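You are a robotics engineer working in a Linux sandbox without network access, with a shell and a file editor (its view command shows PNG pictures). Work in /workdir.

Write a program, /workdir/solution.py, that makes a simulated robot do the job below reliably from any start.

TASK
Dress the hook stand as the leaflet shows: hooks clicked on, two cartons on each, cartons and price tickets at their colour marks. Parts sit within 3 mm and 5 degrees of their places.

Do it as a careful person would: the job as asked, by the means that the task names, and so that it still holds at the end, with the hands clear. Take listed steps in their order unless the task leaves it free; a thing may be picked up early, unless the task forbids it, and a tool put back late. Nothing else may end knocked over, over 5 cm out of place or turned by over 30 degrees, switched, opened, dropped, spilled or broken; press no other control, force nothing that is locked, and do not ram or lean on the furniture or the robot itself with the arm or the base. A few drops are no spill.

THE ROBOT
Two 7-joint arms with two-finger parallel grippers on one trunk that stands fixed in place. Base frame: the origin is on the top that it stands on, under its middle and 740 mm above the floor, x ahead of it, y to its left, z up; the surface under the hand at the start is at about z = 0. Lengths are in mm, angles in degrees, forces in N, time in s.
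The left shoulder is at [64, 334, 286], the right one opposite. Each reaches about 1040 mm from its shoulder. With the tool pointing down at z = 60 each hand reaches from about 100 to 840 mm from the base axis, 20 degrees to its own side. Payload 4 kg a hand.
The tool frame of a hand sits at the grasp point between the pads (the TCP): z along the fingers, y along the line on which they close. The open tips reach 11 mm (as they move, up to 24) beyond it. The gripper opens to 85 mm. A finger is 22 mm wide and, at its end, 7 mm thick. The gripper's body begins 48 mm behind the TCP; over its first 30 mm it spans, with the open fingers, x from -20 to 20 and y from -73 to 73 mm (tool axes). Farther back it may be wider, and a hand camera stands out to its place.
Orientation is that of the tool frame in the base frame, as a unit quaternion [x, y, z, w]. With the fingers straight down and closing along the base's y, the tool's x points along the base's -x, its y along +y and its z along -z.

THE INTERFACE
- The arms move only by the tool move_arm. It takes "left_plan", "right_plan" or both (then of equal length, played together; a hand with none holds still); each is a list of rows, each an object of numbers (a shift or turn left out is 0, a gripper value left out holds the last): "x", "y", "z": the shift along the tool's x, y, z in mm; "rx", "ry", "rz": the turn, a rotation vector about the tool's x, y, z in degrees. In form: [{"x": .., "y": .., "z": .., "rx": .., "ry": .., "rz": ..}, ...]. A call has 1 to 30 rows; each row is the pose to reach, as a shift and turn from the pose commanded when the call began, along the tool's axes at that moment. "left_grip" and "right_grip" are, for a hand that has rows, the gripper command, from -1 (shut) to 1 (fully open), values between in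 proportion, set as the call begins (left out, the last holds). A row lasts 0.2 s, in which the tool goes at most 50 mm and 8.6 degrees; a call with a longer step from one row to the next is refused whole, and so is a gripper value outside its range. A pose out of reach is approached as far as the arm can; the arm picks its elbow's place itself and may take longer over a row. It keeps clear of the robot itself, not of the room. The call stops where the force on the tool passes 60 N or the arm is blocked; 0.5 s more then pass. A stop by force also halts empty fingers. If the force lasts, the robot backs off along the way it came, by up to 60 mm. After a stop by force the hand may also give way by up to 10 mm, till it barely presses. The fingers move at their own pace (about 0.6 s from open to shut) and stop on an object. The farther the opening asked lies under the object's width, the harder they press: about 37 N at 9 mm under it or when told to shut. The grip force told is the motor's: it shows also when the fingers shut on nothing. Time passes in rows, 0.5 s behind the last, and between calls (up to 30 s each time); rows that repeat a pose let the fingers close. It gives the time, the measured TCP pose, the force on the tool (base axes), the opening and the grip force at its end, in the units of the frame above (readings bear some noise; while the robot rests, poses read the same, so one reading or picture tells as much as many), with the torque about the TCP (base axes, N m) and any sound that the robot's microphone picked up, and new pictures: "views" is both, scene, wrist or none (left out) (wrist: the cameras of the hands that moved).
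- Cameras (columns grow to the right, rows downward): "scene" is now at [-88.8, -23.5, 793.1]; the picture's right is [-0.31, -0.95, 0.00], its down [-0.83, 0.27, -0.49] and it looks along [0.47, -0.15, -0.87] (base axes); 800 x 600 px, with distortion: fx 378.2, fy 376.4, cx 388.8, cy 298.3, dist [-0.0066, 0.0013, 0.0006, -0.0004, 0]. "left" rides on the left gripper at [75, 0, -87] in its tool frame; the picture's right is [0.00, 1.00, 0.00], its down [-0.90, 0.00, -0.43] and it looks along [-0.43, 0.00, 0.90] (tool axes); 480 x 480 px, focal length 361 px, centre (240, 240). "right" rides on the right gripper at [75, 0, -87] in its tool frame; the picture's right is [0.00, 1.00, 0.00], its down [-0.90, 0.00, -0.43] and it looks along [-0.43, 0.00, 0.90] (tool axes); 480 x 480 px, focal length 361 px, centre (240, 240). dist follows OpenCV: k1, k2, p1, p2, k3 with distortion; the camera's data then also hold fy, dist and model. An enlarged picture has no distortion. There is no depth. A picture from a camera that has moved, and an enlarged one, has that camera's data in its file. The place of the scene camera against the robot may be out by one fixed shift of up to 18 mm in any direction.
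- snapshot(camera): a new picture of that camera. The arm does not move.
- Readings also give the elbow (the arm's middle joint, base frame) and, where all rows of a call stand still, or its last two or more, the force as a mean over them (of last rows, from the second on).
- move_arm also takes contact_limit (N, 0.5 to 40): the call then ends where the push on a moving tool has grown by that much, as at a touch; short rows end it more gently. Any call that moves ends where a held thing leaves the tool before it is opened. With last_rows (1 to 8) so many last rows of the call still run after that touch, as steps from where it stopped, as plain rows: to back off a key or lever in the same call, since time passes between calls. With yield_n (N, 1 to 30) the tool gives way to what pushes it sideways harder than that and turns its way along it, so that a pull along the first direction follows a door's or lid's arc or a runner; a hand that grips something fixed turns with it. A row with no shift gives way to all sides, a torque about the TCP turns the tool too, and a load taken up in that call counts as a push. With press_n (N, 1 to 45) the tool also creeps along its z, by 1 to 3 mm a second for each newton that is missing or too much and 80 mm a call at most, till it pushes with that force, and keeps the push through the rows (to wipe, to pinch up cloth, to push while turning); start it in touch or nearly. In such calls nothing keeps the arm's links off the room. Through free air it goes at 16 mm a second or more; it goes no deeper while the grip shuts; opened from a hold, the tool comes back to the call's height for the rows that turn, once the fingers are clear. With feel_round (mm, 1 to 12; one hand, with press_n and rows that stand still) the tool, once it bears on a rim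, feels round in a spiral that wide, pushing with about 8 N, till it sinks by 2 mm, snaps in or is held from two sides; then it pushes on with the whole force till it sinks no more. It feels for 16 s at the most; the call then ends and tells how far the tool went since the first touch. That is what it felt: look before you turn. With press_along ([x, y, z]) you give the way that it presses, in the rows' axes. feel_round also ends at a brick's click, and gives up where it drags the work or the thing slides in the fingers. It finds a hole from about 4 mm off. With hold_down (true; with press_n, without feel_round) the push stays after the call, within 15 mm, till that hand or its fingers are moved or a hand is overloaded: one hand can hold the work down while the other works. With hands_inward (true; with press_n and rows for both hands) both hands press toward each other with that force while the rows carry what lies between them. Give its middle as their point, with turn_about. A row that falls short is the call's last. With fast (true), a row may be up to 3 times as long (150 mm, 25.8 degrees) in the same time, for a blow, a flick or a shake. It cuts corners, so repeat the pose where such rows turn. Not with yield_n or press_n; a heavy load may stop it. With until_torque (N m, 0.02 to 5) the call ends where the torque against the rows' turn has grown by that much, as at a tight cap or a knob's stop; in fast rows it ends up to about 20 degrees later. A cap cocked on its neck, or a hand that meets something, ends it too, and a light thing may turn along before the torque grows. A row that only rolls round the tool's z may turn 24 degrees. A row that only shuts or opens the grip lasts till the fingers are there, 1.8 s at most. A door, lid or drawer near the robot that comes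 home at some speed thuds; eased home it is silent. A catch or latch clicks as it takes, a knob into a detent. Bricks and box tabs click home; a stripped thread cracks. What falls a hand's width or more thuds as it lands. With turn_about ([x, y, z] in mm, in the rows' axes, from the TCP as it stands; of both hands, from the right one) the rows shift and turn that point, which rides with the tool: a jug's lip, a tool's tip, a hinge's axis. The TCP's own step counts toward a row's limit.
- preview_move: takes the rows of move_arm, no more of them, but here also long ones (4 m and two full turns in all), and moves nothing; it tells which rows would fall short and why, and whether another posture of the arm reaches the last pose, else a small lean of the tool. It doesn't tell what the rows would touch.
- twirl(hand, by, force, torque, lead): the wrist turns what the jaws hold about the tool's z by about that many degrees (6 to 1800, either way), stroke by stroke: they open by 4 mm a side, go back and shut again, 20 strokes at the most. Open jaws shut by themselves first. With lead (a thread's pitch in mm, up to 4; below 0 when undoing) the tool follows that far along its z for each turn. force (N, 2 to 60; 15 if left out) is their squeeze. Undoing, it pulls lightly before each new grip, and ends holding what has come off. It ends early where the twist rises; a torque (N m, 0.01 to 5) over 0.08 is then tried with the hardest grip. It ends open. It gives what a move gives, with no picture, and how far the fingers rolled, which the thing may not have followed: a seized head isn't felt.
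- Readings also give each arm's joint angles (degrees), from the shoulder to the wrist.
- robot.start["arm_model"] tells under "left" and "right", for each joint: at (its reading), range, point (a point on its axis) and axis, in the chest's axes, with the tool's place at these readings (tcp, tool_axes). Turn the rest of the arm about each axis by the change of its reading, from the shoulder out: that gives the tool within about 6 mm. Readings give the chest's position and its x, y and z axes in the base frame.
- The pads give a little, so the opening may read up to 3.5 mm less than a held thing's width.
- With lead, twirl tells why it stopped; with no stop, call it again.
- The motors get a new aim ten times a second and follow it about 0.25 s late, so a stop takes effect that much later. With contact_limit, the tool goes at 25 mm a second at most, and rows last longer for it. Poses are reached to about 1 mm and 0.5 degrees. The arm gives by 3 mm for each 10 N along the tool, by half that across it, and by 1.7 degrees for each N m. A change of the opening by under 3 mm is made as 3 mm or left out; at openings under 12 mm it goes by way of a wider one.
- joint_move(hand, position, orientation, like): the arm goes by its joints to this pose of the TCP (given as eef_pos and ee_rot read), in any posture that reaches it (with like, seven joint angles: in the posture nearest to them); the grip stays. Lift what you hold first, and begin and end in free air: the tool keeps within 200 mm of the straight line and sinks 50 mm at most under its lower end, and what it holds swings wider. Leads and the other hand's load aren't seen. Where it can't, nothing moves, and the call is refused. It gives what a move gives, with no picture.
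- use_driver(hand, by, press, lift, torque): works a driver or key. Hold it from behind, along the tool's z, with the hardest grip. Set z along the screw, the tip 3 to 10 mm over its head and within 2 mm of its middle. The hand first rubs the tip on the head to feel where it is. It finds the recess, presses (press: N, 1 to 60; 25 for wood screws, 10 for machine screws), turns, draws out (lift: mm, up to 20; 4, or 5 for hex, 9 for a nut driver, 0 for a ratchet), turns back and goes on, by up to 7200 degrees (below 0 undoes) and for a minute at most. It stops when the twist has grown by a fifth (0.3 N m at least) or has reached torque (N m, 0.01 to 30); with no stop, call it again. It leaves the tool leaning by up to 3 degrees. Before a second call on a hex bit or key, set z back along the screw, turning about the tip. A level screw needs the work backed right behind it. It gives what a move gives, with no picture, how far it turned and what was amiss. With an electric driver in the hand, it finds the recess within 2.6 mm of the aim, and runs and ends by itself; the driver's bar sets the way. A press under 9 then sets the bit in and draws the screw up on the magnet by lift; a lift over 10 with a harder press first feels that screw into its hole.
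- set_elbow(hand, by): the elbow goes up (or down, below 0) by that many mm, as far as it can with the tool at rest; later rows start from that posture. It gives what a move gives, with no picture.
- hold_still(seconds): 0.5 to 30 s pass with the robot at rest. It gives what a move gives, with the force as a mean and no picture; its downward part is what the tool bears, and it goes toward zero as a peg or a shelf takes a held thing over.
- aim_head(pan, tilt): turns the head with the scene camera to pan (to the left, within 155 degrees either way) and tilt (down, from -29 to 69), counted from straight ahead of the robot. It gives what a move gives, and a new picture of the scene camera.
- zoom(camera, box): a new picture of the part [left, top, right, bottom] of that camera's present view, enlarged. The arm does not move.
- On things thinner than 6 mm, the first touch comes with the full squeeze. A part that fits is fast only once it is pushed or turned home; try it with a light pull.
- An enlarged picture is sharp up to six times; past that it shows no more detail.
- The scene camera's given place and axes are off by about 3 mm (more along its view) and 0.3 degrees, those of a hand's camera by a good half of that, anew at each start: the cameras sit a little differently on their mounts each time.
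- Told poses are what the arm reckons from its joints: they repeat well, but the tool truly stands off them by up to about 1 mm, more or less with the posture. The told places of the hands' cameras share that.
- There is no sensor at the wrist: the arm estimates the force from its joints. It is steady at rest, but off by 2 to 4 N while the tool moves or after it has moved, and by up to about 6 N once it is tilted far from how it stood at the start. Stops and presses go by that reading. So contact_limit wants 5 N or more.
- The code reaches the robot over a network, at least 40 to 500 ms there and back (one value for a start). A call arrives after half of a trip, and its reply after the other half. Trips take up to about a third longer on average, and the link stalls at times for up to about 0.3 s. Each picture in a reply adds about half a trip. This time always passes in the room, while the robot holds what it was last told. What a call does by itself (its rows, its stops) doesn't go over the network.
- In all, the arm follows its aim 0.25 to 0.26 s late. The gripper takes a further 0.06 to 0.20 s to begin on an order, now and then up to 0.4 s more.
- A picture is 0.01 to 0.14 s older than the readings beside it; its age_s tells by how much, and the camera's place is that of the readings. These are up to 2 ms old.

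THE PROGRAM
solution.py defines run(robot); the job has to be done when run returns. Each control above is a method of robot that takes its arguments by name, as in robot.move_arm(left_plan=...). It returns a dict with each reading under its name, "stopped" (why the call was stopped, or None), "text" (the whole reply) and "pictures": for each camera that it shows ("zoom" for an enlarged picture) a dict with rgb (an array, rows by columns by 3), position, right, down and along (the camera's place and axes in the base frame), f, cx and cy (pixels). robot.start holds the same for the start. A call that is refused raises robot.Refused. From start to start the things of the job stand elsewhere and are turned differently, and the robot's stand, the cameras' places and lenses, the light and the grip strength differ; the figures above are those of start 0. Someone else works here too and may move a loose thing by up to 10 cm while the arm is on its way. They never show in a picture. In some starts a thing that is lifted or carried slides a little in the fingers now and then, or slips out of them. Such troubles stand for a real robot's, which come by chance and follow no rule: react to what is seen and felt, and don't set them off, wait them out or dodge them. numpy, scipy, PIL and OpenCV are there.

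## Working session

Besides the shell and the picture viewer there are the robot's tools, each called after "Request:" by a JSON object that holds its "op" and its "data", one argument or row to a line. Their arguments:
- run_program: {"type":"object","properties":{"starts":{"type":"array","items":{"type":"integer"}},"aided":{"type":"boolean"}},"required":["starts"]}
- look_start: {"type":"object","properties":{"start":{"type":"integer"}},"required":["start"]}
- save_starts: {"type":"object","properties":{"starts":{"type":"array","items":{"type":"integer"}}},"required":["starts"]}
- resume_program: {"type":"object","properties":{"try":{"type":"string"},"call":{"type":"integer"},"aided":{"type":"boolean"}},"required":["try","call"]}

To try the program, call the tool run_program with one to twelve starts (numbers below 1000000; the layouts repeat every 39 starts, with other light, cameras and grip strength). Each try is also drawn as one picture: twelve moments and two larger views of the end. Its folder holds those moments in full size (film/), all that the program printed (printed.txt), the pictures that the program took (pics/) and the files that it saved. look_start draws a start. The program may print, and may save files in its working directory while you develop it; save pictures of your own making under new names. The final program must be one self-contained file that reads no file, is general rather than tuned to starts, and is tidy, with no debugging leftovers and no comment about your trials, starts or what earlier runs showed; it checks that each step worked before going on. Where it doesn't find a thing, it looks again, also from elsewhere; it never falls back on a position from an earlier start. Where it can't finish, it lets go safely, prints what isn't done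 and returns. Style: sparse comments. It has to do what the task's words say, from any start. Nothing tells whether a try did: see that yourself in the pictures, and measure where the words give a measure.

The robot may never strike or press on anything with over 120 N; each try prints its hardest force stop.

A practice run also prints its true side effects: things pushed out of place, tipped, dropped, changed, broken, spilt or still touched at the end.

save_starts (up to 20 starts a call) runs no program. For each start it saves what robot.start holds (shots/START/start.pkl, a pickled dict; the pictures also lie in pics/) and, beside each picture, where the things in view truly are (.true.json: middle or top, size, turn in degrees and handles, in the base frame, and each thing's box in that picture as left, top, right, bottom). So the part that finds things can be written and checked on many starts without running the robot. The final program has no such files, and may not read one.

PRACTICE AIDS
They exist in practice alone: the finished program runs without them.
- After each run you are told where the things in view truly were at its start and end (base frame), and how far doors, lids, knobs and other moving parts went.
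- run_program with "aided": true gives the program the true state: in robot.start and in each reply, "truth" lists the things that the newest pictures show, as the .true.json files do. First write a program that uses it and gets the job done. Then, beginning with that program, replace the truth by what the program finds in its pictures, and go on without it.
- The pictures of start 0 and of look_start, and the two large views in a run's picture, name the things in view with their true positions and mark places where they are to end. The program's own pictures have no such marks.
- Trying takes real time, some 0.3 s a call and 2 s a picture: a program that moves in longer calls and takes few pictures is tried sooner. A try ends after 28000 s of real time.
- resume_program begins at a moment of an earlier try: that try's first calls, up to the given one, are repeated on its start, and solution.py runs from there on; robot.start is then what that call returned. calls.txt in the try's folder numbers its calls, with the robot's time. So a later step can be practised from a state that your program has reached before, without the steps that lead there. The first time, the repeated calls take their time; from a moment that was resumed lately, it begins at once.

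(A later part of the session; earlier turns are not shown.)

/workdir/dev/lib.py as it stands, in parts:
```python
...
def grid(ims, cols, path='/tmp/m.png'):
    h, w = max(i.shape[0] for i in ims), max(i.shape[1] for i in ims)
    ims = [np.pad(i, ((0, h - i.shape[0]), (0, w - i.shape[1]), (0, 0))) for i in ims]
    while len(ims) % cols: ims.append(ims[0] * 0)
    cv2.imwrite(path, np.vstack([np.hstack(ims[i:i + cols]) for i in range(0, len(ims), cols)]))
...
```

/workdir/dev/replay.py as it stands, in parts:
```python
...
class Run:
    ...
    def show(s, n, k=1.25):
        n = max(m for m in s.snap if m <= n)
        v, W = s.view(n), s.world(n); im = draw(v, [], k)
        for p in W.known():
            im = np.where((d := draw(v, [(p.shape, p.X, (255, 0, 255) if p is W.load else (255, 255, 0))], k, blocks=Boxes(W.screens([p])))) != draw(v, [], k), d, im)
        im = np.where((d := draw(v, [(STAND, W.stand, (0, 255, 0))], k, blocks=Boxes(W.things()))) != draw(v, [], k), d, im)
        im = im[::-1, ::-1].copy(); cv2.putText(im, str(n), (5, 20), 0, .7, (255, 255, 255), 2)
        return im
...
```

```bash
cd /workdir; awk -F'[][ ]+' '$2>=270 && $2<=350' runs/022_start16/trace.txt | cut -c1-220
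```

```text
[270  594.1] travel 1 [260.3, 118.1, 131.1, -2.8, 20.0, 180.0] [1.7 0. ] [ 44.  44. -19.  82.  -5.  65. -60.]
[270  594.1]   part [254.0, 119.3, -1.1, -2.9, -0.2, 0.0] [  0.99 135.     0.9 ] 1.6
[272  599.8]   gap 53.3 10.7 [0.5 0.3]
[274  603.2]   load False [-0.4, -0.9, 0.2, 0.0, 0.2, -0.1] [  0.83 115.     0.91] 15
[276  607.2] travel 1 [308.0, -156.9, 267.5, -0.3, 19.6, -179.9] [1.6 0.3] [ 15.  16. -14. 100.  -6.  82. -28.]
[276  607.2]   load True [0.1, -0.1, 0.0, -0.0, -0.0, -0.0] [  0.82 110.     0.91] 1
[276  607.2] stand [205.0, -201.1, 0.0, 0.0, -0.0, 0.0] [  0.91 623.     0.99] 0 54.0
[277  609.8] stand [204.8, -201.5, 0.1, 0.1, -0.0, 0.0] [  0.93 375.     1.  ] 0 42.0
[277  609.8]   line up [-0.0, -0.0, 0.3, 0.2, -0.0, -0.1] 0.4
[278  613.3] stand [204.6, -201.3, 0.1, 0.0, -0.0, 0.0] [  0.97 161.     1.  ] 0 42.0
[278  613.3]   line up [0.8, -0.3, -0.4, 0.2, -0.0, -0.1] 1.0
[281  619.4] stand [204.7, -201.1, -0.1, 0.0, 0.0, -0.0] [  0.93 344.     0.99] 0 45.0
[281  619.4]   examine front blue carton [0.5, 0.2, -0.1, -0.0, -0.8, 0.1] [ 0.9  87.    0.88] 1
[281  619.4]   off [-0.2  0.1 -0.1] 0.9
[281  619.4] ===== front yellow carton
[281  619.4] plan fit yellow [387.5, 262.7, -1.6, 49.4, -0.2, -0.2] 19.3 [-180.0, -20.0, -180.0] (76, 2) None
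[283  624.0] travel 1 [382.8, 259.8, 130.5, 49.3, -20.2, 179.9] [2.2 0. ] [ 54.  47. -19.  75.  28.  43. -33.]
[283  624.0]   part [386.1, 262.0, -1.6, 49.4, -0.2, -0.2] [ 0.77 48.    0.97] 1.6
[285  629.6]   gap 53.3 11.4 [1.8 0.4]
[287  633.0]   load False [-0.6, 0.8, 1.4, 0.0, -0.4, -0.0] [ 0.88 51.    1.  ] 1
[290  641.5] travel 1 [310.6, -71.4, 268.3, 179.6, -20.6, -179.7] [2.5 0.5] [ 20.  23. -23.  91.  -5.  84. 139.]
[290  641.5]   load True [-0.1, 0.0, -0.1, 0.0, -0.1, 0.0] [ 0.84 50.    0.97] 1
[290  641.5] stand [205.0, -201.3, 0.0, -0.0, -0.1, 0.0] [  0.87 453.     0.91] 0 36.0
[291  643.8] stand [204.9, -201.4, -0.0, 0.0, -0.0, 0.0] [  0.87 227.     0.92] 0 28.0
[291  643.8]   line up [0.6, -1.8, -0.6, -0.3, -0.3, 0.0] 2.1
[292  647.3] trouble the part has slid
[297  656.0] travel 1 [311.4, -75.1, 265.4, 179.9, -20.6, 179.7] [2.2 0.4] [ 19.  23. -23.  91.  -5.  83. 139.]
[297  656.0]   load False [0.0, 0.1, -0.2, -0.0, 0.0, 0.1] [ 0.9  50.    0.97] 1
[297  656.0] stand [205.1, -201.2, 0.1, -0.0, -0.0, 0.0] [  0.86 452.     0.92] 0 37.0
[298  658.5] stand [204.7, -201.2, 0.2, 0.0, -0.0, 0.0] [  0.88 225.     0.94] 0 26.0
[298  658.5]   line up [-0.7, -0.7, 0.6, 0.2, 0.2, -0.0] 1.2
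[299  662.0] trouble the part has slid
[304  670.6] travel 1 [310.7, -74.3, 266.5, -179.7, -20.6, 179.6] [1.4 0.5] [ 19.  23. -24.  91.  -5.  83. 139.]
[304  670.6]   load False [0.0, 0.0, 0.1, 0.0, -0.0, 0.1] [ 0.86 50.    0.97] 1
[304  670.6] stand [205.3, -201.2, 0.3, 0.0, -0.0, 0.0] [  0.87 446.     0.89] 0 38.0
[305  673.3] stand [204.8, -201.3, 0.3, 0.0, -0.0, -0.0] [  0.88 229.     0.91] 0 26.0
[305  673.3]   line up [0.3, -0.8, 0.0, -0.3, -0.1, -0.1] 1.0
[306  676.8] trouble the part has slid
[314  698.8] travel 1 [343.3, -581.1, 198.2, 179.9, -20.7, -179.9] [1.9 0.2] [ -24.   28.   13.   94.    6.   75. -146.]
[314  698.8]   load False [0.0, 0.0, -0.0, -0.0, 0.0, 0.0] [ 0.94 50.    0.83] 1
[319  707.9] ===== front yellow carton
[319  707.9] plan fit yellow [340.0, -580.0, 0.0, 0.0, 0.0, 0.0] 24.0 [0.0, 20.0, 180.0] (76, 2) None
[320  707.9]   preview right hand would fall short: row 23, 24 (row 23: joint 6, 7 at its end (1 is at the shoulder); short by 5.0 mm and 77.0 degrees; another posture of the arm reaches the last pose)
[324  718.7] travel 2 [343.4, -579.0, 131.0, 0.0, 20.5, -180.0] [1.3 0.4] [-38.  34.  -9.  99.  17.  66.  21.]
[324  718.7]   part [338.9, -581.7, -0.8, -0.1, 0.2, 0.2] [  1. 135.   1.] 2.4
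[326  724.3]   gap 53.3 10.5 [1.5 0.5]
[328  727.8]   load False [-0.4, -0.5, -0.4, -0.0, 0.5, 0.2] [  0.84 121.     1.  ] 7
[332  733.9] travel 1 [310.9, -71.3, 269.4, -0.1, 19.6, 180.0] [1.6 0.1] [ 15.  24. -31.  91.  -2.  83. -44.]
[332  733.9]   load True [-0.2, 0.1, -0.1, -0.0, 0.0, 0.1] [  0.83 112.     1.  ] 1
[332  733.9] stand [205.0, -201.2, 0.1, 0.0, 0.0, 0.0] [  0.88 463.     0.98] 0 41.0
[333  736.5] stand [204.7, -201.3, -0.1, 0.1, -0.0, -0.0] [  0.92 278.     0.97] 0 28.0
[333  736.5]   line up [0.2, -0.6, 0.2, -0.2, -0.2, -0.0] 0.7
[334  740.0] trouble the part has slid
[339  748.5] travel 1 [309.4, -71.9, 267.7, 0.0, 19.3, 179.8] [0.8 0.1] [ 14.  24. -32.  91.  -1.  82. -45.]
[339  748.5]   load False [4.5, -0.4, -4.2, -0.0, -5.2, -0.4] [  0.92 111.     1.  ] 1
[339  748.5] stand [204.9, -201.2, -0.0, 0.0, -0.0, 0.0] [  0.9  452.     0.95] 0 41.0
[340  751.1] stand [204.9, -201.6, 0.1, 0.1, -0.0, 0.0] [  0.95 280.     0.95] 0 28.0
[340  751.1]   line up [-0.4, -0.6, 0.3, 0.1, 0.1, -0.0] 0.8
[341  754.5] stand [205.0, -201.5, -0.0, 0.1, -0.0, 0.0] [  0.86 150.     0.99] 0 28.0
[341  754.5]   line up [0.1, 0.1, 1.0, 0.2, 0.0, 0.0] 1.0
[344  760.7] stand [204.5, -201.4, 0.1, 0.0, -0.0, 0.0] [  0.85 278.     0.9 ] 0 29.0
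[344  760.7]   examine front yellow carton [1.1, 0.4, -0.1, 0.0, -1.0, 0.0] [ 0.99 97.    0.91] 1
[344  760.7]   off [ 0.3  0.4 -0.1] 1.0
[346  764.5] travel 1 [428.7, -375.8, 279.9, -24.7, 24.5, -179.9] [2.1 0.2] [-22.  29. -17.  80.   0.  96. -19.]
[346  764.5] stand [204.7, -200.9, 0.0, 0.1, 0.0, 0.0] [  0.94 858.     0.98] 0 56.0
[348  767.9] travel 1 [324.0, -200.2, 344.2, 0.0, -5.9, 179.9] [1.2 0.3] [ -6.  -6. -30. 105.  -0.  75. -25.]
[348  767.9] stand [204.6, -200.9, -0.1, -0.0, 0.0, 0.0] [  0.96 803.     0.96] 0 56.0
```

```bash
cd /workdir; ls runs/022_start16/pics | sed -n 1,400p | tr '\n' ' ' | fold -w 200 | tail -12; grep -n "^29[0-3]\b" runs/022_start16/calls.txt | cut -c1-200; cat dev/replay.py | head -80
```

```text
right.json 241_right.png 244_right.json 244_right.png 246_right.json 246_right.png 248_right.json 248_right.png 252_right.json 252_right.png 256_right.json 256_right.png 259_right.json 259_right.png 2
63_right.json 263_right.png 267_right.json 267_right.png 268_right.json 268_right.png 269_right.json 269_right.png 273_right.json 273_right.png 275_right.json 275_right.png 277_right.json 277_right.pn
g 279_right.json 279_right.png 281_right.json 281_right.png 288_right.json 288_right.png 290_right.json 290_right.png 291_right.json 291_right.png 292_right.json 292_right.png 295_right.json 295_right
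.png 297_right.json 297_right.png 302_right.json 302_right.png 306_right.json 306_right.png 307_right.json 307_right.png 308_right.json 308_right.png 311_right.json 311_right.png 313_right.json 313_ri
ght.png 318_right.json 318_right.png 320_right.json 320_right.png 321_right.json 321_right.png 322_right.json 322_right.png 325_right.json 325_right.png 327_right.json 327_right.png 332_right.json 332
_right.png 334_right.json 334_right.png 336_right.json 336_right.png 337_right.json 337_right.png 342_right.json 342_right.png 343_right.json 343_right.png 344_right.json 344_right.png 350_right.json 
350_right.png 351_right.json 351_right.png 352_right.json 352_right.png 359_right.json 359_right.png 366_right.json 366_right.png 371_right.json 371_right.png 375_right.json 375_right.png 379_right.js
on 379_right.png 380_right.json 380_right.png 382_right.json 382_right.png 387_right.json 387_right.png 388_right.json 388_right.png 389_right.json 389_right.png 392_right.json 392_right.png 394_right
.json 394_right.png 396_right.json 396_right.png 398_right.json 398_right.png 402_right.json 402_right.png 407_right.json 407_right.png 409_right.json 409_right.png 410_right.json 410_right.png 413_ri
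ght.json 413_right.png 415_right.json 415_right.png 420_right.json 420_right.png 422_right.json 422_right.png 423_right.json 423_right.png 426_right.json 426_right.png 428_right.json 428_right.png 432
_right.json 432_right.png 434_right.json 434_right.png 435_right.json 435_right.png 438_right.json 438_right.png 441_right.json 441_right.png 445_right.json 445_right.png 447_right.json 447_right.png 
448_right.json 448_right.png 451_right.json 451_right.png 453_right.json 453_right.png 455_right.json 455_right.png 457_right.json 457_right.png 290:290 641.5 s set_elbow
291:291 643.8 s move_arm
292:292 647.3 s move_arm
293:293 649.5 s hold_still
"""Replays a run's replies through the run's own solution.py; keeps, for each picture, the view and the world as it stood after it."""
import sys, pickle, copy, os, re
sys.path.insert(0, '/workdir/dev')
import lib
from lib import *
def snapshots(run):
    cache = f'/tmp/snap_{run}.pkl'
    if not os.path.exists(cache):
        src = open(f'/workdir/runs/{run}/solution.py').read().split('# ---- development only')[0]
        G = dict(note=lambda *a: None, six=six, __name__='old'); exec(src, G)
        R = Fake(run); out = {}; D = []
        kinds = {G['HOOK']: 'hook', G['CARTON']: 'carton', G['TICKET']: 'ticket'}
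        class Tap:
            start, Refused = R.start, R.Refused
            def __getattr__(s, name):
                def call(**a):
                    keep(); return getattr(R, name)(**a)
                return call
        def keep():
            if not D or not hasattr(D[0], 'world'): return
            d = D[0]; v = d.arm.view; r = R.log[min(R.i, len(R.log) - 1)][2]
            if v is None or d.arm.side not in (r.get('pictures') or {}): return
            out[R.i] = dict(side=d.arm.side, camera=v.camera, balance=v.balance, hand=v.hand, tool=v.camera @ inv(d.arm.mount), gap=d.arm.gap, stand=d.world.stand, in_hand=d.in_hand,
                world={k: copy.deepcopy(getattr(d.world, k)) for k in ('bare', 'top', 'room', 'strangers', 'colours', 'pockets') if hasattr(d.world, k)}, shoulder=d.arm.reach.shoulder, mount=d.arm.mount,
                parts=[(kinds[p.shape], p.paint, p.X, p is d.load, p.on_stand) for p in d.world.parts])
        init = G['Scout'].__init__
        def hook(s, robot): D.append(s); init(s, robot)
        G['Scout'].__init__ = hook
        G['print'] = lambda *a: None
        try: G['run'](Tap())
        except BaseException as e: print('replay ended:', repr(e)[:100]); keep()
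        pickle.dump(out, open(cache, 'wb'))
    return pickle.load(open(cache, 'rb'))
SH = dict(hook=HOOK, carton=CARTON, ticket=TICKET)
class Run:
    def __init__(s, run):
        s.snap, s.log = snapshots(run), replies(run)
    def view(s, n):
        d = s.snap[max(m for m in s.snap if m <= n)]; n = max(m for m in s.snap if m <= n); v = View(s.log[n][2]['pictures'][d['side']], d['camera'], d['balance'], Arm.fingers_at(d['tool'], d['gap'])); v.d = d
        return v
    def world(s, n):
        d = s.snap[max(m for m in s.snap if m <= n)]; b = np.array([60., -330 if d['side'] == 'right' else 330, 286]); W = World(d['stand'], b, b * (1, -1, 1)); W.load = None
        W.top = (d['stand'][:2, 3] + (-490, -700), d['stand'][:2, 3] + (250, 700))
        if 'world' in d:
            W = World(d['stand'], d['shoulder'], d['shoulder'] * (1, -1, 1)); W.load = None
            for k, x in d['world'].items(): setattr(W, k, x)
        W.reach = Reach(s.log[0][2]['arm_model'][d['side']], np.array(s.log[0][2]['chest position']))
        for p, (k, c, X, held, on) in zip(W.parts, d['parts']):
            p.X, p.on_stand = X, on
            if held: W.load = p
        return W
    def show(s, n, k=1.25):
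        n = max(m for m in s.snap if m <= n)
        v, W = s.view(n), s.world(n); im = draw(v, [], k)
        for p in W.known():
            im = np.where((d := draw(v, [(p.shape, p.X, (255, 0, 255) if p is W.load else (255, 255, 0))], k, blocks=Boxes(W.screens([p])))) != draw(v, [], k), d, im)
        im = np.where((d := draw(v, [(STAND, W.stand, (0, 255, 0))], k, blocks=Boxes(W.things()))) != draw(v, [], k), d, im)
        im = im[::-1, ::-1].copy(); cv2.putText(im, str(n), (5, 20), 0, .7, (255, 255, 255), 2)
        return im
if __name__ == '__main__':
    r = Run(sys.argv[1]); ns = [int(a) for a in sys.argv[2:]]; k = 1.25 if len(ns) < 7 else .94
    grid([r.show(n, k) for n in ns], 3 if len(ns) < 7 else 4)
```

```bash
cd /workdir; cat > /tmp/sp.py <<'EOF'
import sys; sys.path.insert(0,'/workdir/dev')
from replay import *
r=Run('022_start16')
ks=[k for k in sorted(r.snap) if 286<=k<=300]
print(ks)
grid([r.show(n,1.0) for n in ks[:8]],4)
EOF
time python3 /tmp/sp.py
```

```text
[287, 289, 291, 292, 297, 298, 299]
real	1m9.511s
user	1m9.374s
sys	0m0.825s
```

View /tmp/m.png

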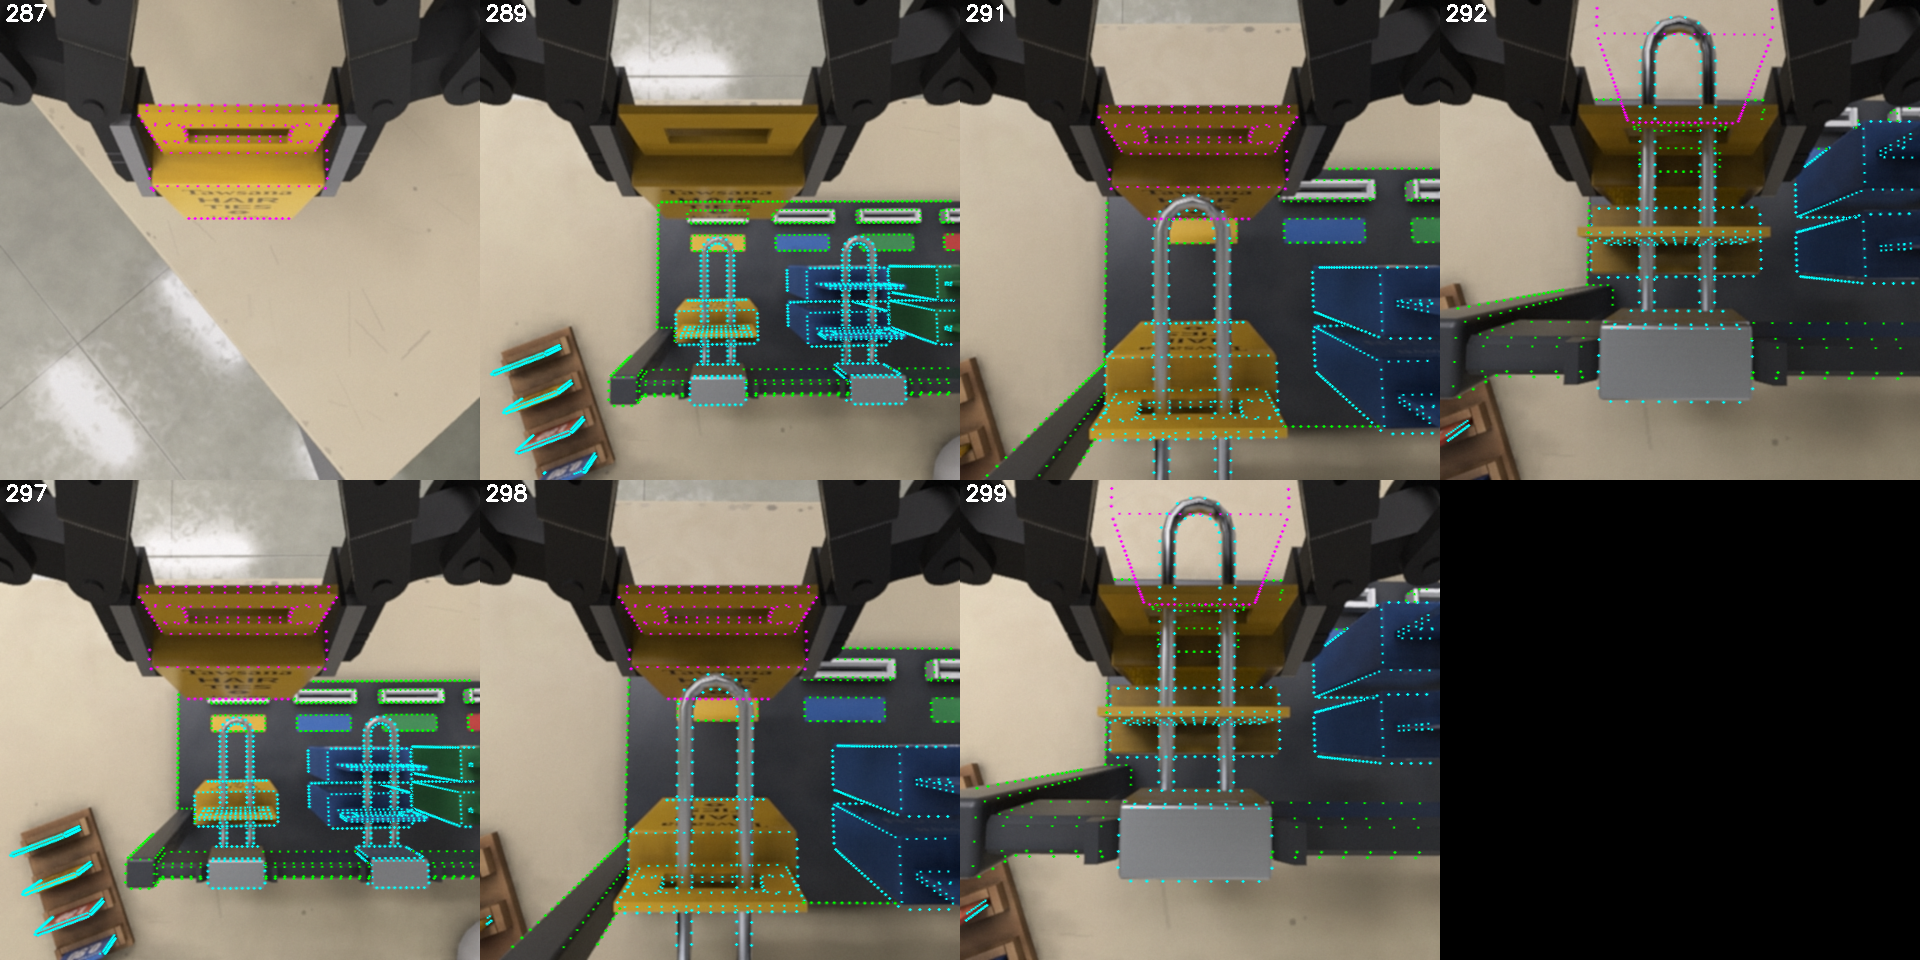

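```bash
cd /workdir; cat src/d_world.py
```

```text
# ---------------------------------------------------------------- what stands where

CELL, BARE_SHARE = 20.0, 0.2
GRID = np.stack(np.meshgrid(np.arange(-700, 900, CELL), np.arange(-1300, 1300, CELL), [0.0], indexing="ij"), -1)[:, :, 0]
CELLS = GRID.reshape(-1, 3)
RESTING, TIPPED = (5, 5, 0.7, 0.5, 0.5, 8), (5, 5, 0.7, 0.5, 12, 8)
LEANING, STUDIED = (6, 6, 5, 8, 8, 8), (1.5, 1.5, 0.7, 1, 1, 2)
HEAD_POLE = [box((-50, 50), (-48, 48), (0, 90)), box((-110, 82), (-30, 30), (80, 120)),
             box((-110, 22), (-25, 25), (115, 850))]


Hint = namedtuple("Hint", "paint view spot size")


class Part:
    """X is its pose if known; `on_stand` the same against the stand that bears it; `job` is set once it sits right."""

    def __init__(self, shape, paint):
        self.shape, self.paint = shape, paint
        self.X = self.on_stand = self.job = self.last_seen = None
        self.range, self.spread = math.inf, RESTING
        self.unsearched, self.unstudied = np.ones((2, len(CELLS)))

    def forget(self):
        self.last_seen = self.last_seen if self.X is None else self.middle
        self.X = self.on_stand = self.job = None
        self.unsearched, self.unstudied = np.ones((2, len(CELLS)))

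    def odds(self, pockets):
        """How likely the part is at each cell, before any search."""
        spots = [(self.last_seen, 100, 80)] * (self.last_seen is not None)
        spots += [(P[:3, 3], 15, 40) for P in pockets if self.shape is TICKET]
        return 1 + sum(weight * np.exp(-np.linalg.norm((CELLS - spot)[:, :2], axis=1) / spread) for spot, weight, spread in spots)

    @property
    def middle(self):
        return carry(self.X, self.shape.middle)


def pocket(shape, X):
    """The rack's pocket, none or one, in which a part stands."""
    racked = shape is TICKET and X[2, 2] > 0.9 and -4 < X[2, 3] - RACK_FLOOR < 2.5
    return [level(X @ pose(z=4.5), 0.0)] if racked else []


def rack(pockets):
    return [b for P in pockets for b in POCKET.at(P)]


def askew(shape, X):
    """How freely an upright part may have moved; a racked ticket can tip in its pocket."""
    return RESTING if shape.is_level(X) else TIPPED


def lies_flat(shape, X):
    return shape is TICKET and X[2, 0] > 0.8


def find_stand(view, spots, blocks=NOTHING):
    """The stand, in any turn, with its middle near one of these spots."""
    hits = []
    for spot in spots:
        poses = [pose(*spot, 0, yaw) @ pose(-STAND.middle[0]) for yaw in range(0, 360, 15)]
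        hits += match(STAND, "stand", view, poses, 70, count=2)
    hits = sorted(hits, key=lambda hit: -hit[0])[:8]
    fits = [fit(STAND, "stand", X, [view], (30, 30, 6, 0.3, 0.3, 12), 20, blocks=blocks) for _, X in hits]
    return max(fits, key=merit, default=Fit(None, 0.0, 0, 0.0))


class World:
    def __init__(self, stand, own_base, other_base):
        self.stand = stand
        self.parts = [Part(HOOK, "metal") for _ in STATIONS]
        self.parts += [Part(shape, colour) for shape in (CARTON, CARTON, TICKET) for colour in COLOURS]
        self.own_base = [box((-48, 48), (-48, 48), (0, 345), pose(*own_base[:2]))]
        self.robot = HEAD_POLE + [box((-48, 48), (-48, 48), (0, 170), pose(*other_base[:2])),
                                  box((-130, 55), (-95, 95), (170, 800), pose(*other_base[:2]))]
        self.bare, self.votes = None, np.zeros((2, len(CELLS)))
        self.top, self.room, self.strangers, self.pockets, self.colours = None, [], [], [], ()
        self.hints = []

    def known(self, without=()):
        return [part for part in self.parts if part.X is not None and part not in without]

    def things(self, without=()):
        return [b for part in self.known(without) for b in part.shape.solid.at(part.X)] + rack(self.pockets)

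    def obstacles(self, without=()):
        fixed = self.robot + self.own_base + self.room + self.strangers
        return Boxes(STAND.solid.at(self.stand) + self.things(without) + fixed)

    def screens(self, without=()):
        """What may stand between a camera and a part."""
        seen = [b for part in self.known(without) for b in part.shape.drawn.at(part.X)]
        return seen + rack(self.pockets) + STAND.solid.at(self.stand) + HEAD_POLE + self.own_base

    def alike(self, part):
        """What else has this part's paint."""
        boxes = [b for other in self.known([part]) if other.paint == part.paint for b in other.shape.drawn.at(other.X)]
        return Boxes(boxes + [mark for mark, colour in zip(Boxes(MARKS).at(self.stand), self.colours) if colour == part.paint])

    def set_stand(self, S):
        self.stand = S
        for part in self.parts:
            if part.on_stand is not None:
                part.X = S @ part.on_stand

    def marks(self, views, S):
        """For each station, how much of each colour its mark shows, summed over the points in view; and their number."""
        shown, count = np.zeros((len(STATIONS), len(COLOURS))), np.zeros(len(STATIONS))
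        blocks = Boxes(self.things() + STAND.solid.at(S))
        for view, (i, (F, half)) in itertools.product(views, enumerate(MARKS)):
            points = carry(S @ F, [(x * half[0], y * half[1], 1) for x in (-0.5, 0.5) for y in np.linspace(-0.85, 0.85, 7)])
            uv = view.project(points[view.shows(points, blocks)])[0]
            if len(uv):
                shown[i] += [sample(view.paint(colour), uv).sum() for colour in COLOURS]
                count[i] += len(uv)
        return shown, count

    def depth_on_top(self, points):
        """How far inside the top's outline the points lie."""
        low, high = self.top
        return np.minimum(points[..., :2] - low, high - points[..., :2]).min(-1)

    def chart(self, view):
        """Note where this view shows bare table; from that, the top's outline and what else stands on it."""
        uv, depth = view.project(CELLS)
        paint = cv2.blur(view.paint("table") * ramp(view.light, -0.9, -0.6), (7, 7))
        known = STAND.solid.at(self.stand) + self.things()
        seen = view.shows(CELLS, Boxes(known)) & (depth < 1100)
        self.votes += [seen & (sample(paint, uv) > 0.93), seen]
        self.bare = np.uint8(self.votes[0] > BARE_SHARE * self.votes[1]).reshape(GRID.shape[:2])
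        _, labels, stats, _ = cv2.connectedComponentsWithStats(
            cv2.morphologyEx(self.bare, cv2.MORPH_OPEN, np.ones((3, 3))), connectivity=4)
        top = np.isin(labels, 1 + np.flatnonzero(stats[1:, cv2.CC_STAT_AREA] > 60))
        rows, columns = np.flatnonzero(top.sum(1) > 14), np.flatnonzero(top.sum(0) > 5)
        if not len(rows) or not len(columns):
            return
        low, high = GRID[rows[0], columns[0], :2] - CELL / 2, GRID[rows[-1], columns[-1], :2] + CELL / 2
        self.top = low, high
        far, tall = 3000, (-100, 2000)
        self.room = [box((-far, low[0]), (-far, far), tall), box((-far, far), (-far, low[1] - 170), tall),
                     box((-far, far), (high[1] + 170, far), tall)]
        unseen = (self.depth_on_top(GRID) > 0) & (self.bare == 0)
        explained = Boxes(known + self.robot + self.own_base)
        unseen &= ~explained.crossed(ZENITH, CELLS, 1.0, 25.0).reshape(unseen.shape)
        unseen = cv2.morphologyEx(np.uint8(unseen), cv2.MORPH_OPEN, np.ones((5, 5)))
        unseen = cv2.morphologyEx(unseen, cv2.MORPH_CLOSE, np.ones((7, 7)))
        self.strangers = []
        for x, row in zip(GRID[:, 0, 0], unseen):
            ends = GRID[0, :, 1][np.flatnonzero(np.diff(row, prepend=0))].reshape(-1, 2) - CELL / 2
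            self.strangers += [box((x - CELL / 2, x + CELL / 2), ys, (0, 280)) for ys in ends]

    def in_sight(self, view, spots=CELLS + (0, 0, 20)):
        """The spots at which this view would show a part well."""
        near = np.linalg.norm(spots - view.eye, axis=1) < 570
        near[near] = view.shows(spots[near], Boxes(self.screens()), 40)
        return near

    def open_ground(self):
        taken = Boxes(self.robot + self.own_base + self.strangers).crossed(ZENITH, CELLS)
        return (self.depth_on_top(CELLS) > 0) * np.where(taken, 0.2, 1.0)

    def likely(self, parts):
        """How much each cell is worth searching for these parts."""
        return sum(part.odds(self.pockets) * part.unsearched for part in parts) * self.open_ground()

    def lead(self, parts):
        """The likeliest patch that may be one of these parts, if it is worth more than a search."""
        ground = self.open_ground()
        odds = {paint: ground * sum(part.odds(self.pockets) * part.unstudied for part in parts if part.paint == paint)
                for paint in {part.paint for part in parts}}

        def worth(hint):
            near = odds[hint.paint][np.linalg.norm((CELLS - hint.spot)[:, :2], axis=1) < 35]
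            return near.mean() * hint.size ** 2 * (0.3 if hint.paint == "metal" else 1.0) if len(near) else 0.0

        best = max((hint for hint in self.hints if hint.paint in odds), key=worth, default=None)
        return best if best and worth(best) > 0.02 * self.likely(parts).max() else None

    def measure(self, part, X, views, reach=6.0, spread=None):
        X = raised(X, RACK_FLOOR - X[2, 3]) if pocket(part.shape, X) and spread != LEANING else X
        blocks = Boxes(self.screens([part]) + rack(pocket(part.shape, X)))
        return fit(part.shape, part.paint, X, views, spread or part.spread, reach, blocks=blocks, alike=self.alike(part))

    def measure_stand(self, view, reach):
        blocks = Boxes(self.things() + HEAD_POLE + self.own_base)
        return fit(STAND, "stand", self.stand, [view], (reach, reach, 0.7, 0.15, 0.15, reach / 4), reach, blocks=blocks)

    def note_pockets(self, view):
        """The rack's pockets are kept in mind when their tickets have gone, for as long as the rack is there."""
        filled = [P for part in self.known() for P in pocket(part.shape, part.X)]
        self.pockets = filled + [P for P in self.pockets if all(apart(P, Q)[0] > 18 for Q in filled)
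                                 and share_round(view, "table", P[:3, 3], (8, 16)) < 0.7]

    def check(self, view, skip=()):
        """Measure anew the loose parts in this view, and forget those that have gone."""
        for part in self.known(skip):
            distance = np.linalg.norm(part.middle - view.eye)
            if part.on_stand is not None or distance > 600 or not view.shows(part.middle[None], border=0)[0]:
                continue
            result = self.measure(part, part.X, [view], 3.0)
            if not is_sound(result, part.shape):
                result = max(result, self.measure(part, part.X, [view], 7.0), key=merit)
            gone = result.fill < (0.15 if part.shape is HOOK else -0.4) or distance < 330 and result.support < 0.4
            if is_sound(result, part.shape):
                if distance < min(part.range + 30, 350) or part.shape.differs(part.X, result.X) > 7:
                    part.X, part.range = result.X, distance
            elif gone and result.seen > 25 and shows_face(view, part.shape, part.X):
                note("  lost", part.paint, six(part.X), np.round(result[1:], 2))
                part.forget()

    def search(self, views, skip=()):
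        """Look in the last view for the parts whose places aren't known. One that hasn't been seen before
        stands upright, and must agree with all the views; any other patch is noted, to be studied."""
        view = views[-1]
        for paint in (*COLOURS, "metal"):
            self.hints = [hint for hint in self.hints if hint.paint != paint or not self.in_sight(view, hint.spot[None])[0]]
            for spot, size in self.blobs(view, paint) if self.missing(paint, skip) else ():
                hidden = self.explained(view, paint)
                if sample(hidden, spot[None])[0] > 0.5:
                    continue
                kinds = {part.shape: part for part in self.missing(paint, skip) if part.last_seen is None}.values()
                found = [(result, part) for part in kinds for result in self.identify(views, part, spot, hidden)]
                if found:
                    result, part = max(found, key=lambda pair: merit(pair[0]))
                    self.enter(part, result.X, view, askew(part.shape, result.X))
                    note("  found", len(part.shape.points), paint, six(part.X), np.round(result[1:], 2))
                else:
                    self.hints.append(Hint(paint, view, view.ground(spot, 20.0), size))
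        self.note_pockets(view)
        passed = np.where(self.in_sight(view), 0.25, 1.0)
        for part in self.parts:
            part.unsearched *= passed

    def missing(self, paint, skip=()):
        return [part for part in self.parts if part.paint == paint and part.X is None and part not in skip]

    def enter(self, part, X, view, spread):
        part.X, part.range, part.spread = X, np.linalg.norm(carry(X, part.shape.middle) - view.eye), spread
        self.hints = [hint for hint in self.hints if hint.paint != part.paint
                      or not Boxes(part.shape.solid.at(X)).crossed(hint.view.eye, hint.spot[None], 2.0, 8.0)[0]]

    def explained(self, view, paint):
        """The pixels where known things, or things too bulky for a part, may show this paint."""
        stand = STAND.solid.at(self.stand)
        boxes = [b for part in self.known() if paint in ("metal", part.paint) for b in part.shape.solid.at(part.X)]
        rows, columns = np.mgrid[2:view.size[1]:4, 2:view.size[0]:4]
        other = np.max([view.paint(name) for name in ("table", "wood", *COLOURS)], axis=0) < 0.5
        other = np.uint8(other & (view.mask(view.outline(stand), grow=3) + view.fingers == 0))[rows, columns]
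        scale = view.focal[0] / np.linalg.norm(view.ground(view.centre) - view.eye) / 4
        other = cv2.morphologyEx(cv2.morphologyEx(other, cv2.MORPH_OPEN, disc(1)), cv2.MORPH_CLOSE, disc(math.ceil(14 * scale)))
        bulk = cv2.dilate(cv2.morphologyEx(other, cv2.MORPH_OPEN, disc(math.ceil(30 * scale))), disc(1))
        if paint in HUES:
            known = view.mask(view.outline(boxes + Boxes(MARKS).at(self.stand)), grow=3)
        else:
            known = view.mask(view.outline(boxes + stand[1:]), grow=2) | view.fingers
            ground = view.ground(np.stack([columns.ravel(), rows.ravel()], 1))
            bulk |= ((self.depth_on_top(ground) < 12) | Boxes(self.robot + self.own_base).crossed(view.eye, ground)).reshape(rows.shape)
        return np.float32(known | cv2.resize(bulk, tuple(view.size), interpolation=cv2.INTER_NEAREST))

    def shown(self, view, paint):
        """The pixels that show this paint with nothing known to account for it."""
        if paint in HUES:
            return cv2.morphologyEx(view.paint(paint), cv2.MORPH_CLOSE, disc(4)) * (1 - self.explained(view, paint))
        plate = view.mask(view.outline(STAND.solid.at(self.stand)[:1]), grow=2)
        marks = view.mask(view.outline(Boxes(MARKS).at(self.stand)), grow=3)
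        painted = sum(view.paint(colour) for colour in COLOURS).clip(0, 1)
        dark = np.median(view.light[plate > 0]) if plate.any() else 0.0
        silver = view.paint("metal") * np.where(plate, ramp(view.light - dark, 0.35, 0.55), 1.0)
        fine = view.fine * (1 - view.mask(view.outline(rack(self.pockets)), grow=3))
        return np.float32(np.maximum(fine, silver) * (1 - cv2.dilate(painted, disc(4)) * (1 - marks)) * (1 - self.explained(view, paint)))

    def blobs(self, view, paint):
        """Patches that could be a part of this paint: their middles and sizes (up to 1), the plainest first."""
        shown = self.shown(view, paint)
        if paint == "metal":
            scale = view.focal[0] / view.eye[2]
            density = cv2.GaussianBlur(shown, (0, 0), 17 * scale)
            peaks = (density == cv2.dilate(density, np.ones((int(50 * scale),) * 2))) & (density > 0.06)
            middles, sizes = np.argwhere(peaks)[:, ::-1] + 0.5, np.minimum(density[peaks] / 0.3, 1)
            spots = view.ground(middles, 12.0)
        else:
            _, _, stats, middles = cv2.connectedComponentsWithStats(np.uint8(shown > 0.5))
            middles = middles[1:] + 0.5
            spots = view.ground(middles, 25.0)
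            area = stats[1:, cv2.CC_STAT_AREA] * (view.project(spots)[1] / view.focal[0]) ** 2
            sizes = np.minimum(area / 900, 1) * (area > 100) * (area < 16000)
        distance = np.linalg.norm(spots - view.eye, axis=1)
        worth = sizes * (distance < 650) * (self.depth_on_top(spots) > -30) / distance ** 2
        worth *= np.where(view.shows(spots, border=30), 1, 0.1)
        ranked = (i for i in np.argsort(-worth) if worth[i] > 0)
        return [(middles[i], sizes[i]) for i in ranked
                if self.on_plate(spots[i], 60) or share_round(view, "table", spots[i], (50, 65)) > 0.2][:8]

    def on_plate(self, points, margin=0.0):
        return np.all(np.abs(carry(inv(self.stand), points)[..., :2] - (50, 0)) < np.array([85, 190]) + margin, axis=-1)

    def can_be(self, shape, X):
        """No part is sunk into the table or the plate."""
        return Boxes([TABLE, STAND.solid.at(self.stand)[0]]).clearance(carry(X, shape.hull), 0.0) > -(4 if shape is HOOK else 2.5)

    def identify(self, views, part, spot, hidden):
        """Upright poses in which the part may be the patch at this spot of the last view."""
        view, shape = views[-1], part.shape
        rest = pose(z=RACK_FLOOR) if shape is TICKET else shape.rests[0]
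        x, y, z = view.ground(spot, carry(rest, shape.middle)[2])
        if shape is TICKET and share_round(view, "wood", (x, y, z), (12, 24, 34)) < 0.1:
            return
        poses = [pose(x, y, 0, yaw) @ rest for yaw in range(0, 360 // len(shape.twins), 6 if shape is HOOK else 12)]
        for score, X in match(shape, part.paint, view, poses, 38, hidden, 4):
            if score < 0.35:
                continue
            X = self.measure(part, X, [view], 3.0 if shape is HOOK else 6.0, RESTING).X
            near = [v for v in views if np.linalg.norm(v.eye - X[:3, 3]) < 620]
            if any(v.shows(carry(X, shape.hull)).mean() > 0.85 for v in near):
                result = self.measure(part, X, near, 4.0, RESTING)
                if shape is TICKET and result.support < 0.85:
                    other = self.measure(part, X, near, 6.0, TIPPED)
                    result = other if merit(other) > merit(result) + 0.08 else result
                if is_sound(result, shape) and (shape is not TICKET or shows_rack(view, result.X[:3, 3])):
                    yield result

    def carve(self, views, paint, spot):
        """A cloud of cubes round a spot, each with the views' votes for and against this paint;
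        its corner, and the middle and size (in cubes) of its thickest lump."""
        cubes, pro, con, screens = CUBES + (*spot[:2], 0), 0.0, 0.0, Boxes(self.screens())
        for view in views:
            shown = cv2.dilate(self.shown(view, paint), disc(1))
            unclear = np.max([shown, self.explained(view, paint), view.fingers, view.body(paint) * (paint in HUES)], axis=0)
            uv, depth = view.project(cubes)
            pro = pro + sample(shown, uv)
            con = con + sample(np.float32(1 - unclear), uv) * (depth < sample(view.depths(screens), uv) + 8)
        cloud = (pro - 1.5 * con) / np.maximum(pro + con, max(2, 0.6 * len(views)))
        cloud[self.on_plate(cubes) & (cubes[..., 2] < PLATE - 1)] = -1
        solid = np.float32(cloud > 0.55)
        nearness = np.exp(-(np.linalg.norm(cubes - spot, axis=-1) / 90) ** 2)
        peak = cubes[np.unravel_index((ndimage.gaussian_filter(solid, 5) * nearness).argmax(), solid.shape)]
        lump = cubes[(solid > 0) & (np.linalg.norm(cubes - peak, axis=-1) < 75)]
        return cloud, cubes[0, 0, 0], lump.mean(0) if len(lump) else spot, len(lump)

    def make_out(self, views, paint, cloud, corner, centre):
        """Enter the missing part that this lump is, however it lies."""
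        found = []
        for part in {part.shape: part for part in sorted(self.missing(paint), key=lambda p: p.last_seen is not None)}.values():
            for score, X in nestle(part.shape, cloud, corner, centre):
                if score > 0.2:
                    result = self.measure(part, X, views, 5.0, LEANING)
                    result = self.measure(part, result.X, views, 3.0, LEANING)
                    note("  try", len(part.shape.points), round(score, 2), six(X), six(result.X), np.round(result[1:], 2))
                    good = is_sound(result, part.shape) or len(views) > 3 and is_likely(result, part.shape)
                    if good and self.can_be(part.shape, result.X):
                        found.append((merit(result) + 0.3 * score + 0.3 * (part.shape is CARTON), result.X, part))
        if found:
            _, X, part = max(found, key=lambda item: item[0])
            X = max((X @ twin for twin in part.shape.twins), key=lambda Y: Y[2, 0])
            if part.shape is TICKET:
                screens = Boxes(self.screens())
                X = right_way_up(max(views, key=lambda v: face_on(v, X) * v.shows(carry(X, TICKET.inner), screens).mean() ** 2), X)
            self.enter(part, X, views[-1], STUDIED)
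            note("  made out", len(part.shape.points), paint, six(part.X))
        return bool(found)


def face_on(view, X):
    return abs(unit(carry(inv(X), view.eye) - TICKET.middle)[0])


def shows_face(view, shape, X):
    """A ticket can't be measured edge on."""
    return shape is not TICKET or face_on(view, X) > 0.25


def parallax(views, point):
    rays = unit(np.array([view.eye for view in views]) - point)
    return math.degrees(math.acos(min((rays @ rays.T).min(), 1.0)))


def share_round(view, paint, spot, radii):
    """The share of a paint on these rings round a spot."""
    rings = np.array([pose(*spot[:2], 4, yaw) @ (r, 0, 0, 1) for r in radii for yaw in range(0, 360, 12)])[:, :3]
    rings = rings[view.shows(rings)]
    return sample(view.paint(paint), view.project(rings)[0]).mean() if len(rings) else 0.0


def shows_rack(view, spot):
    return share_round(view, "wood", spot, (10, 16, 22)) > max(0.1, 2 * share_round(view, "table", spot, (10, 16, 22)))


def is_sound(result, shape):
    """Whether a fit is good enough to tell a new find."""
    if shape is HOOK:
        return result.support + result.fill > 1.25 and result.fill > 0.5 and result.seen > 90
    return result.support > 0.62 and merit(result) > 0.92 and result.seen > 40


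def is_likely(result, shape):
    """Whether a fit is good enough to confirm a part where it is expected."""
    return result.support > 0.5 and result.fill > (0.45 if shape is HOOK else 0.2)
```

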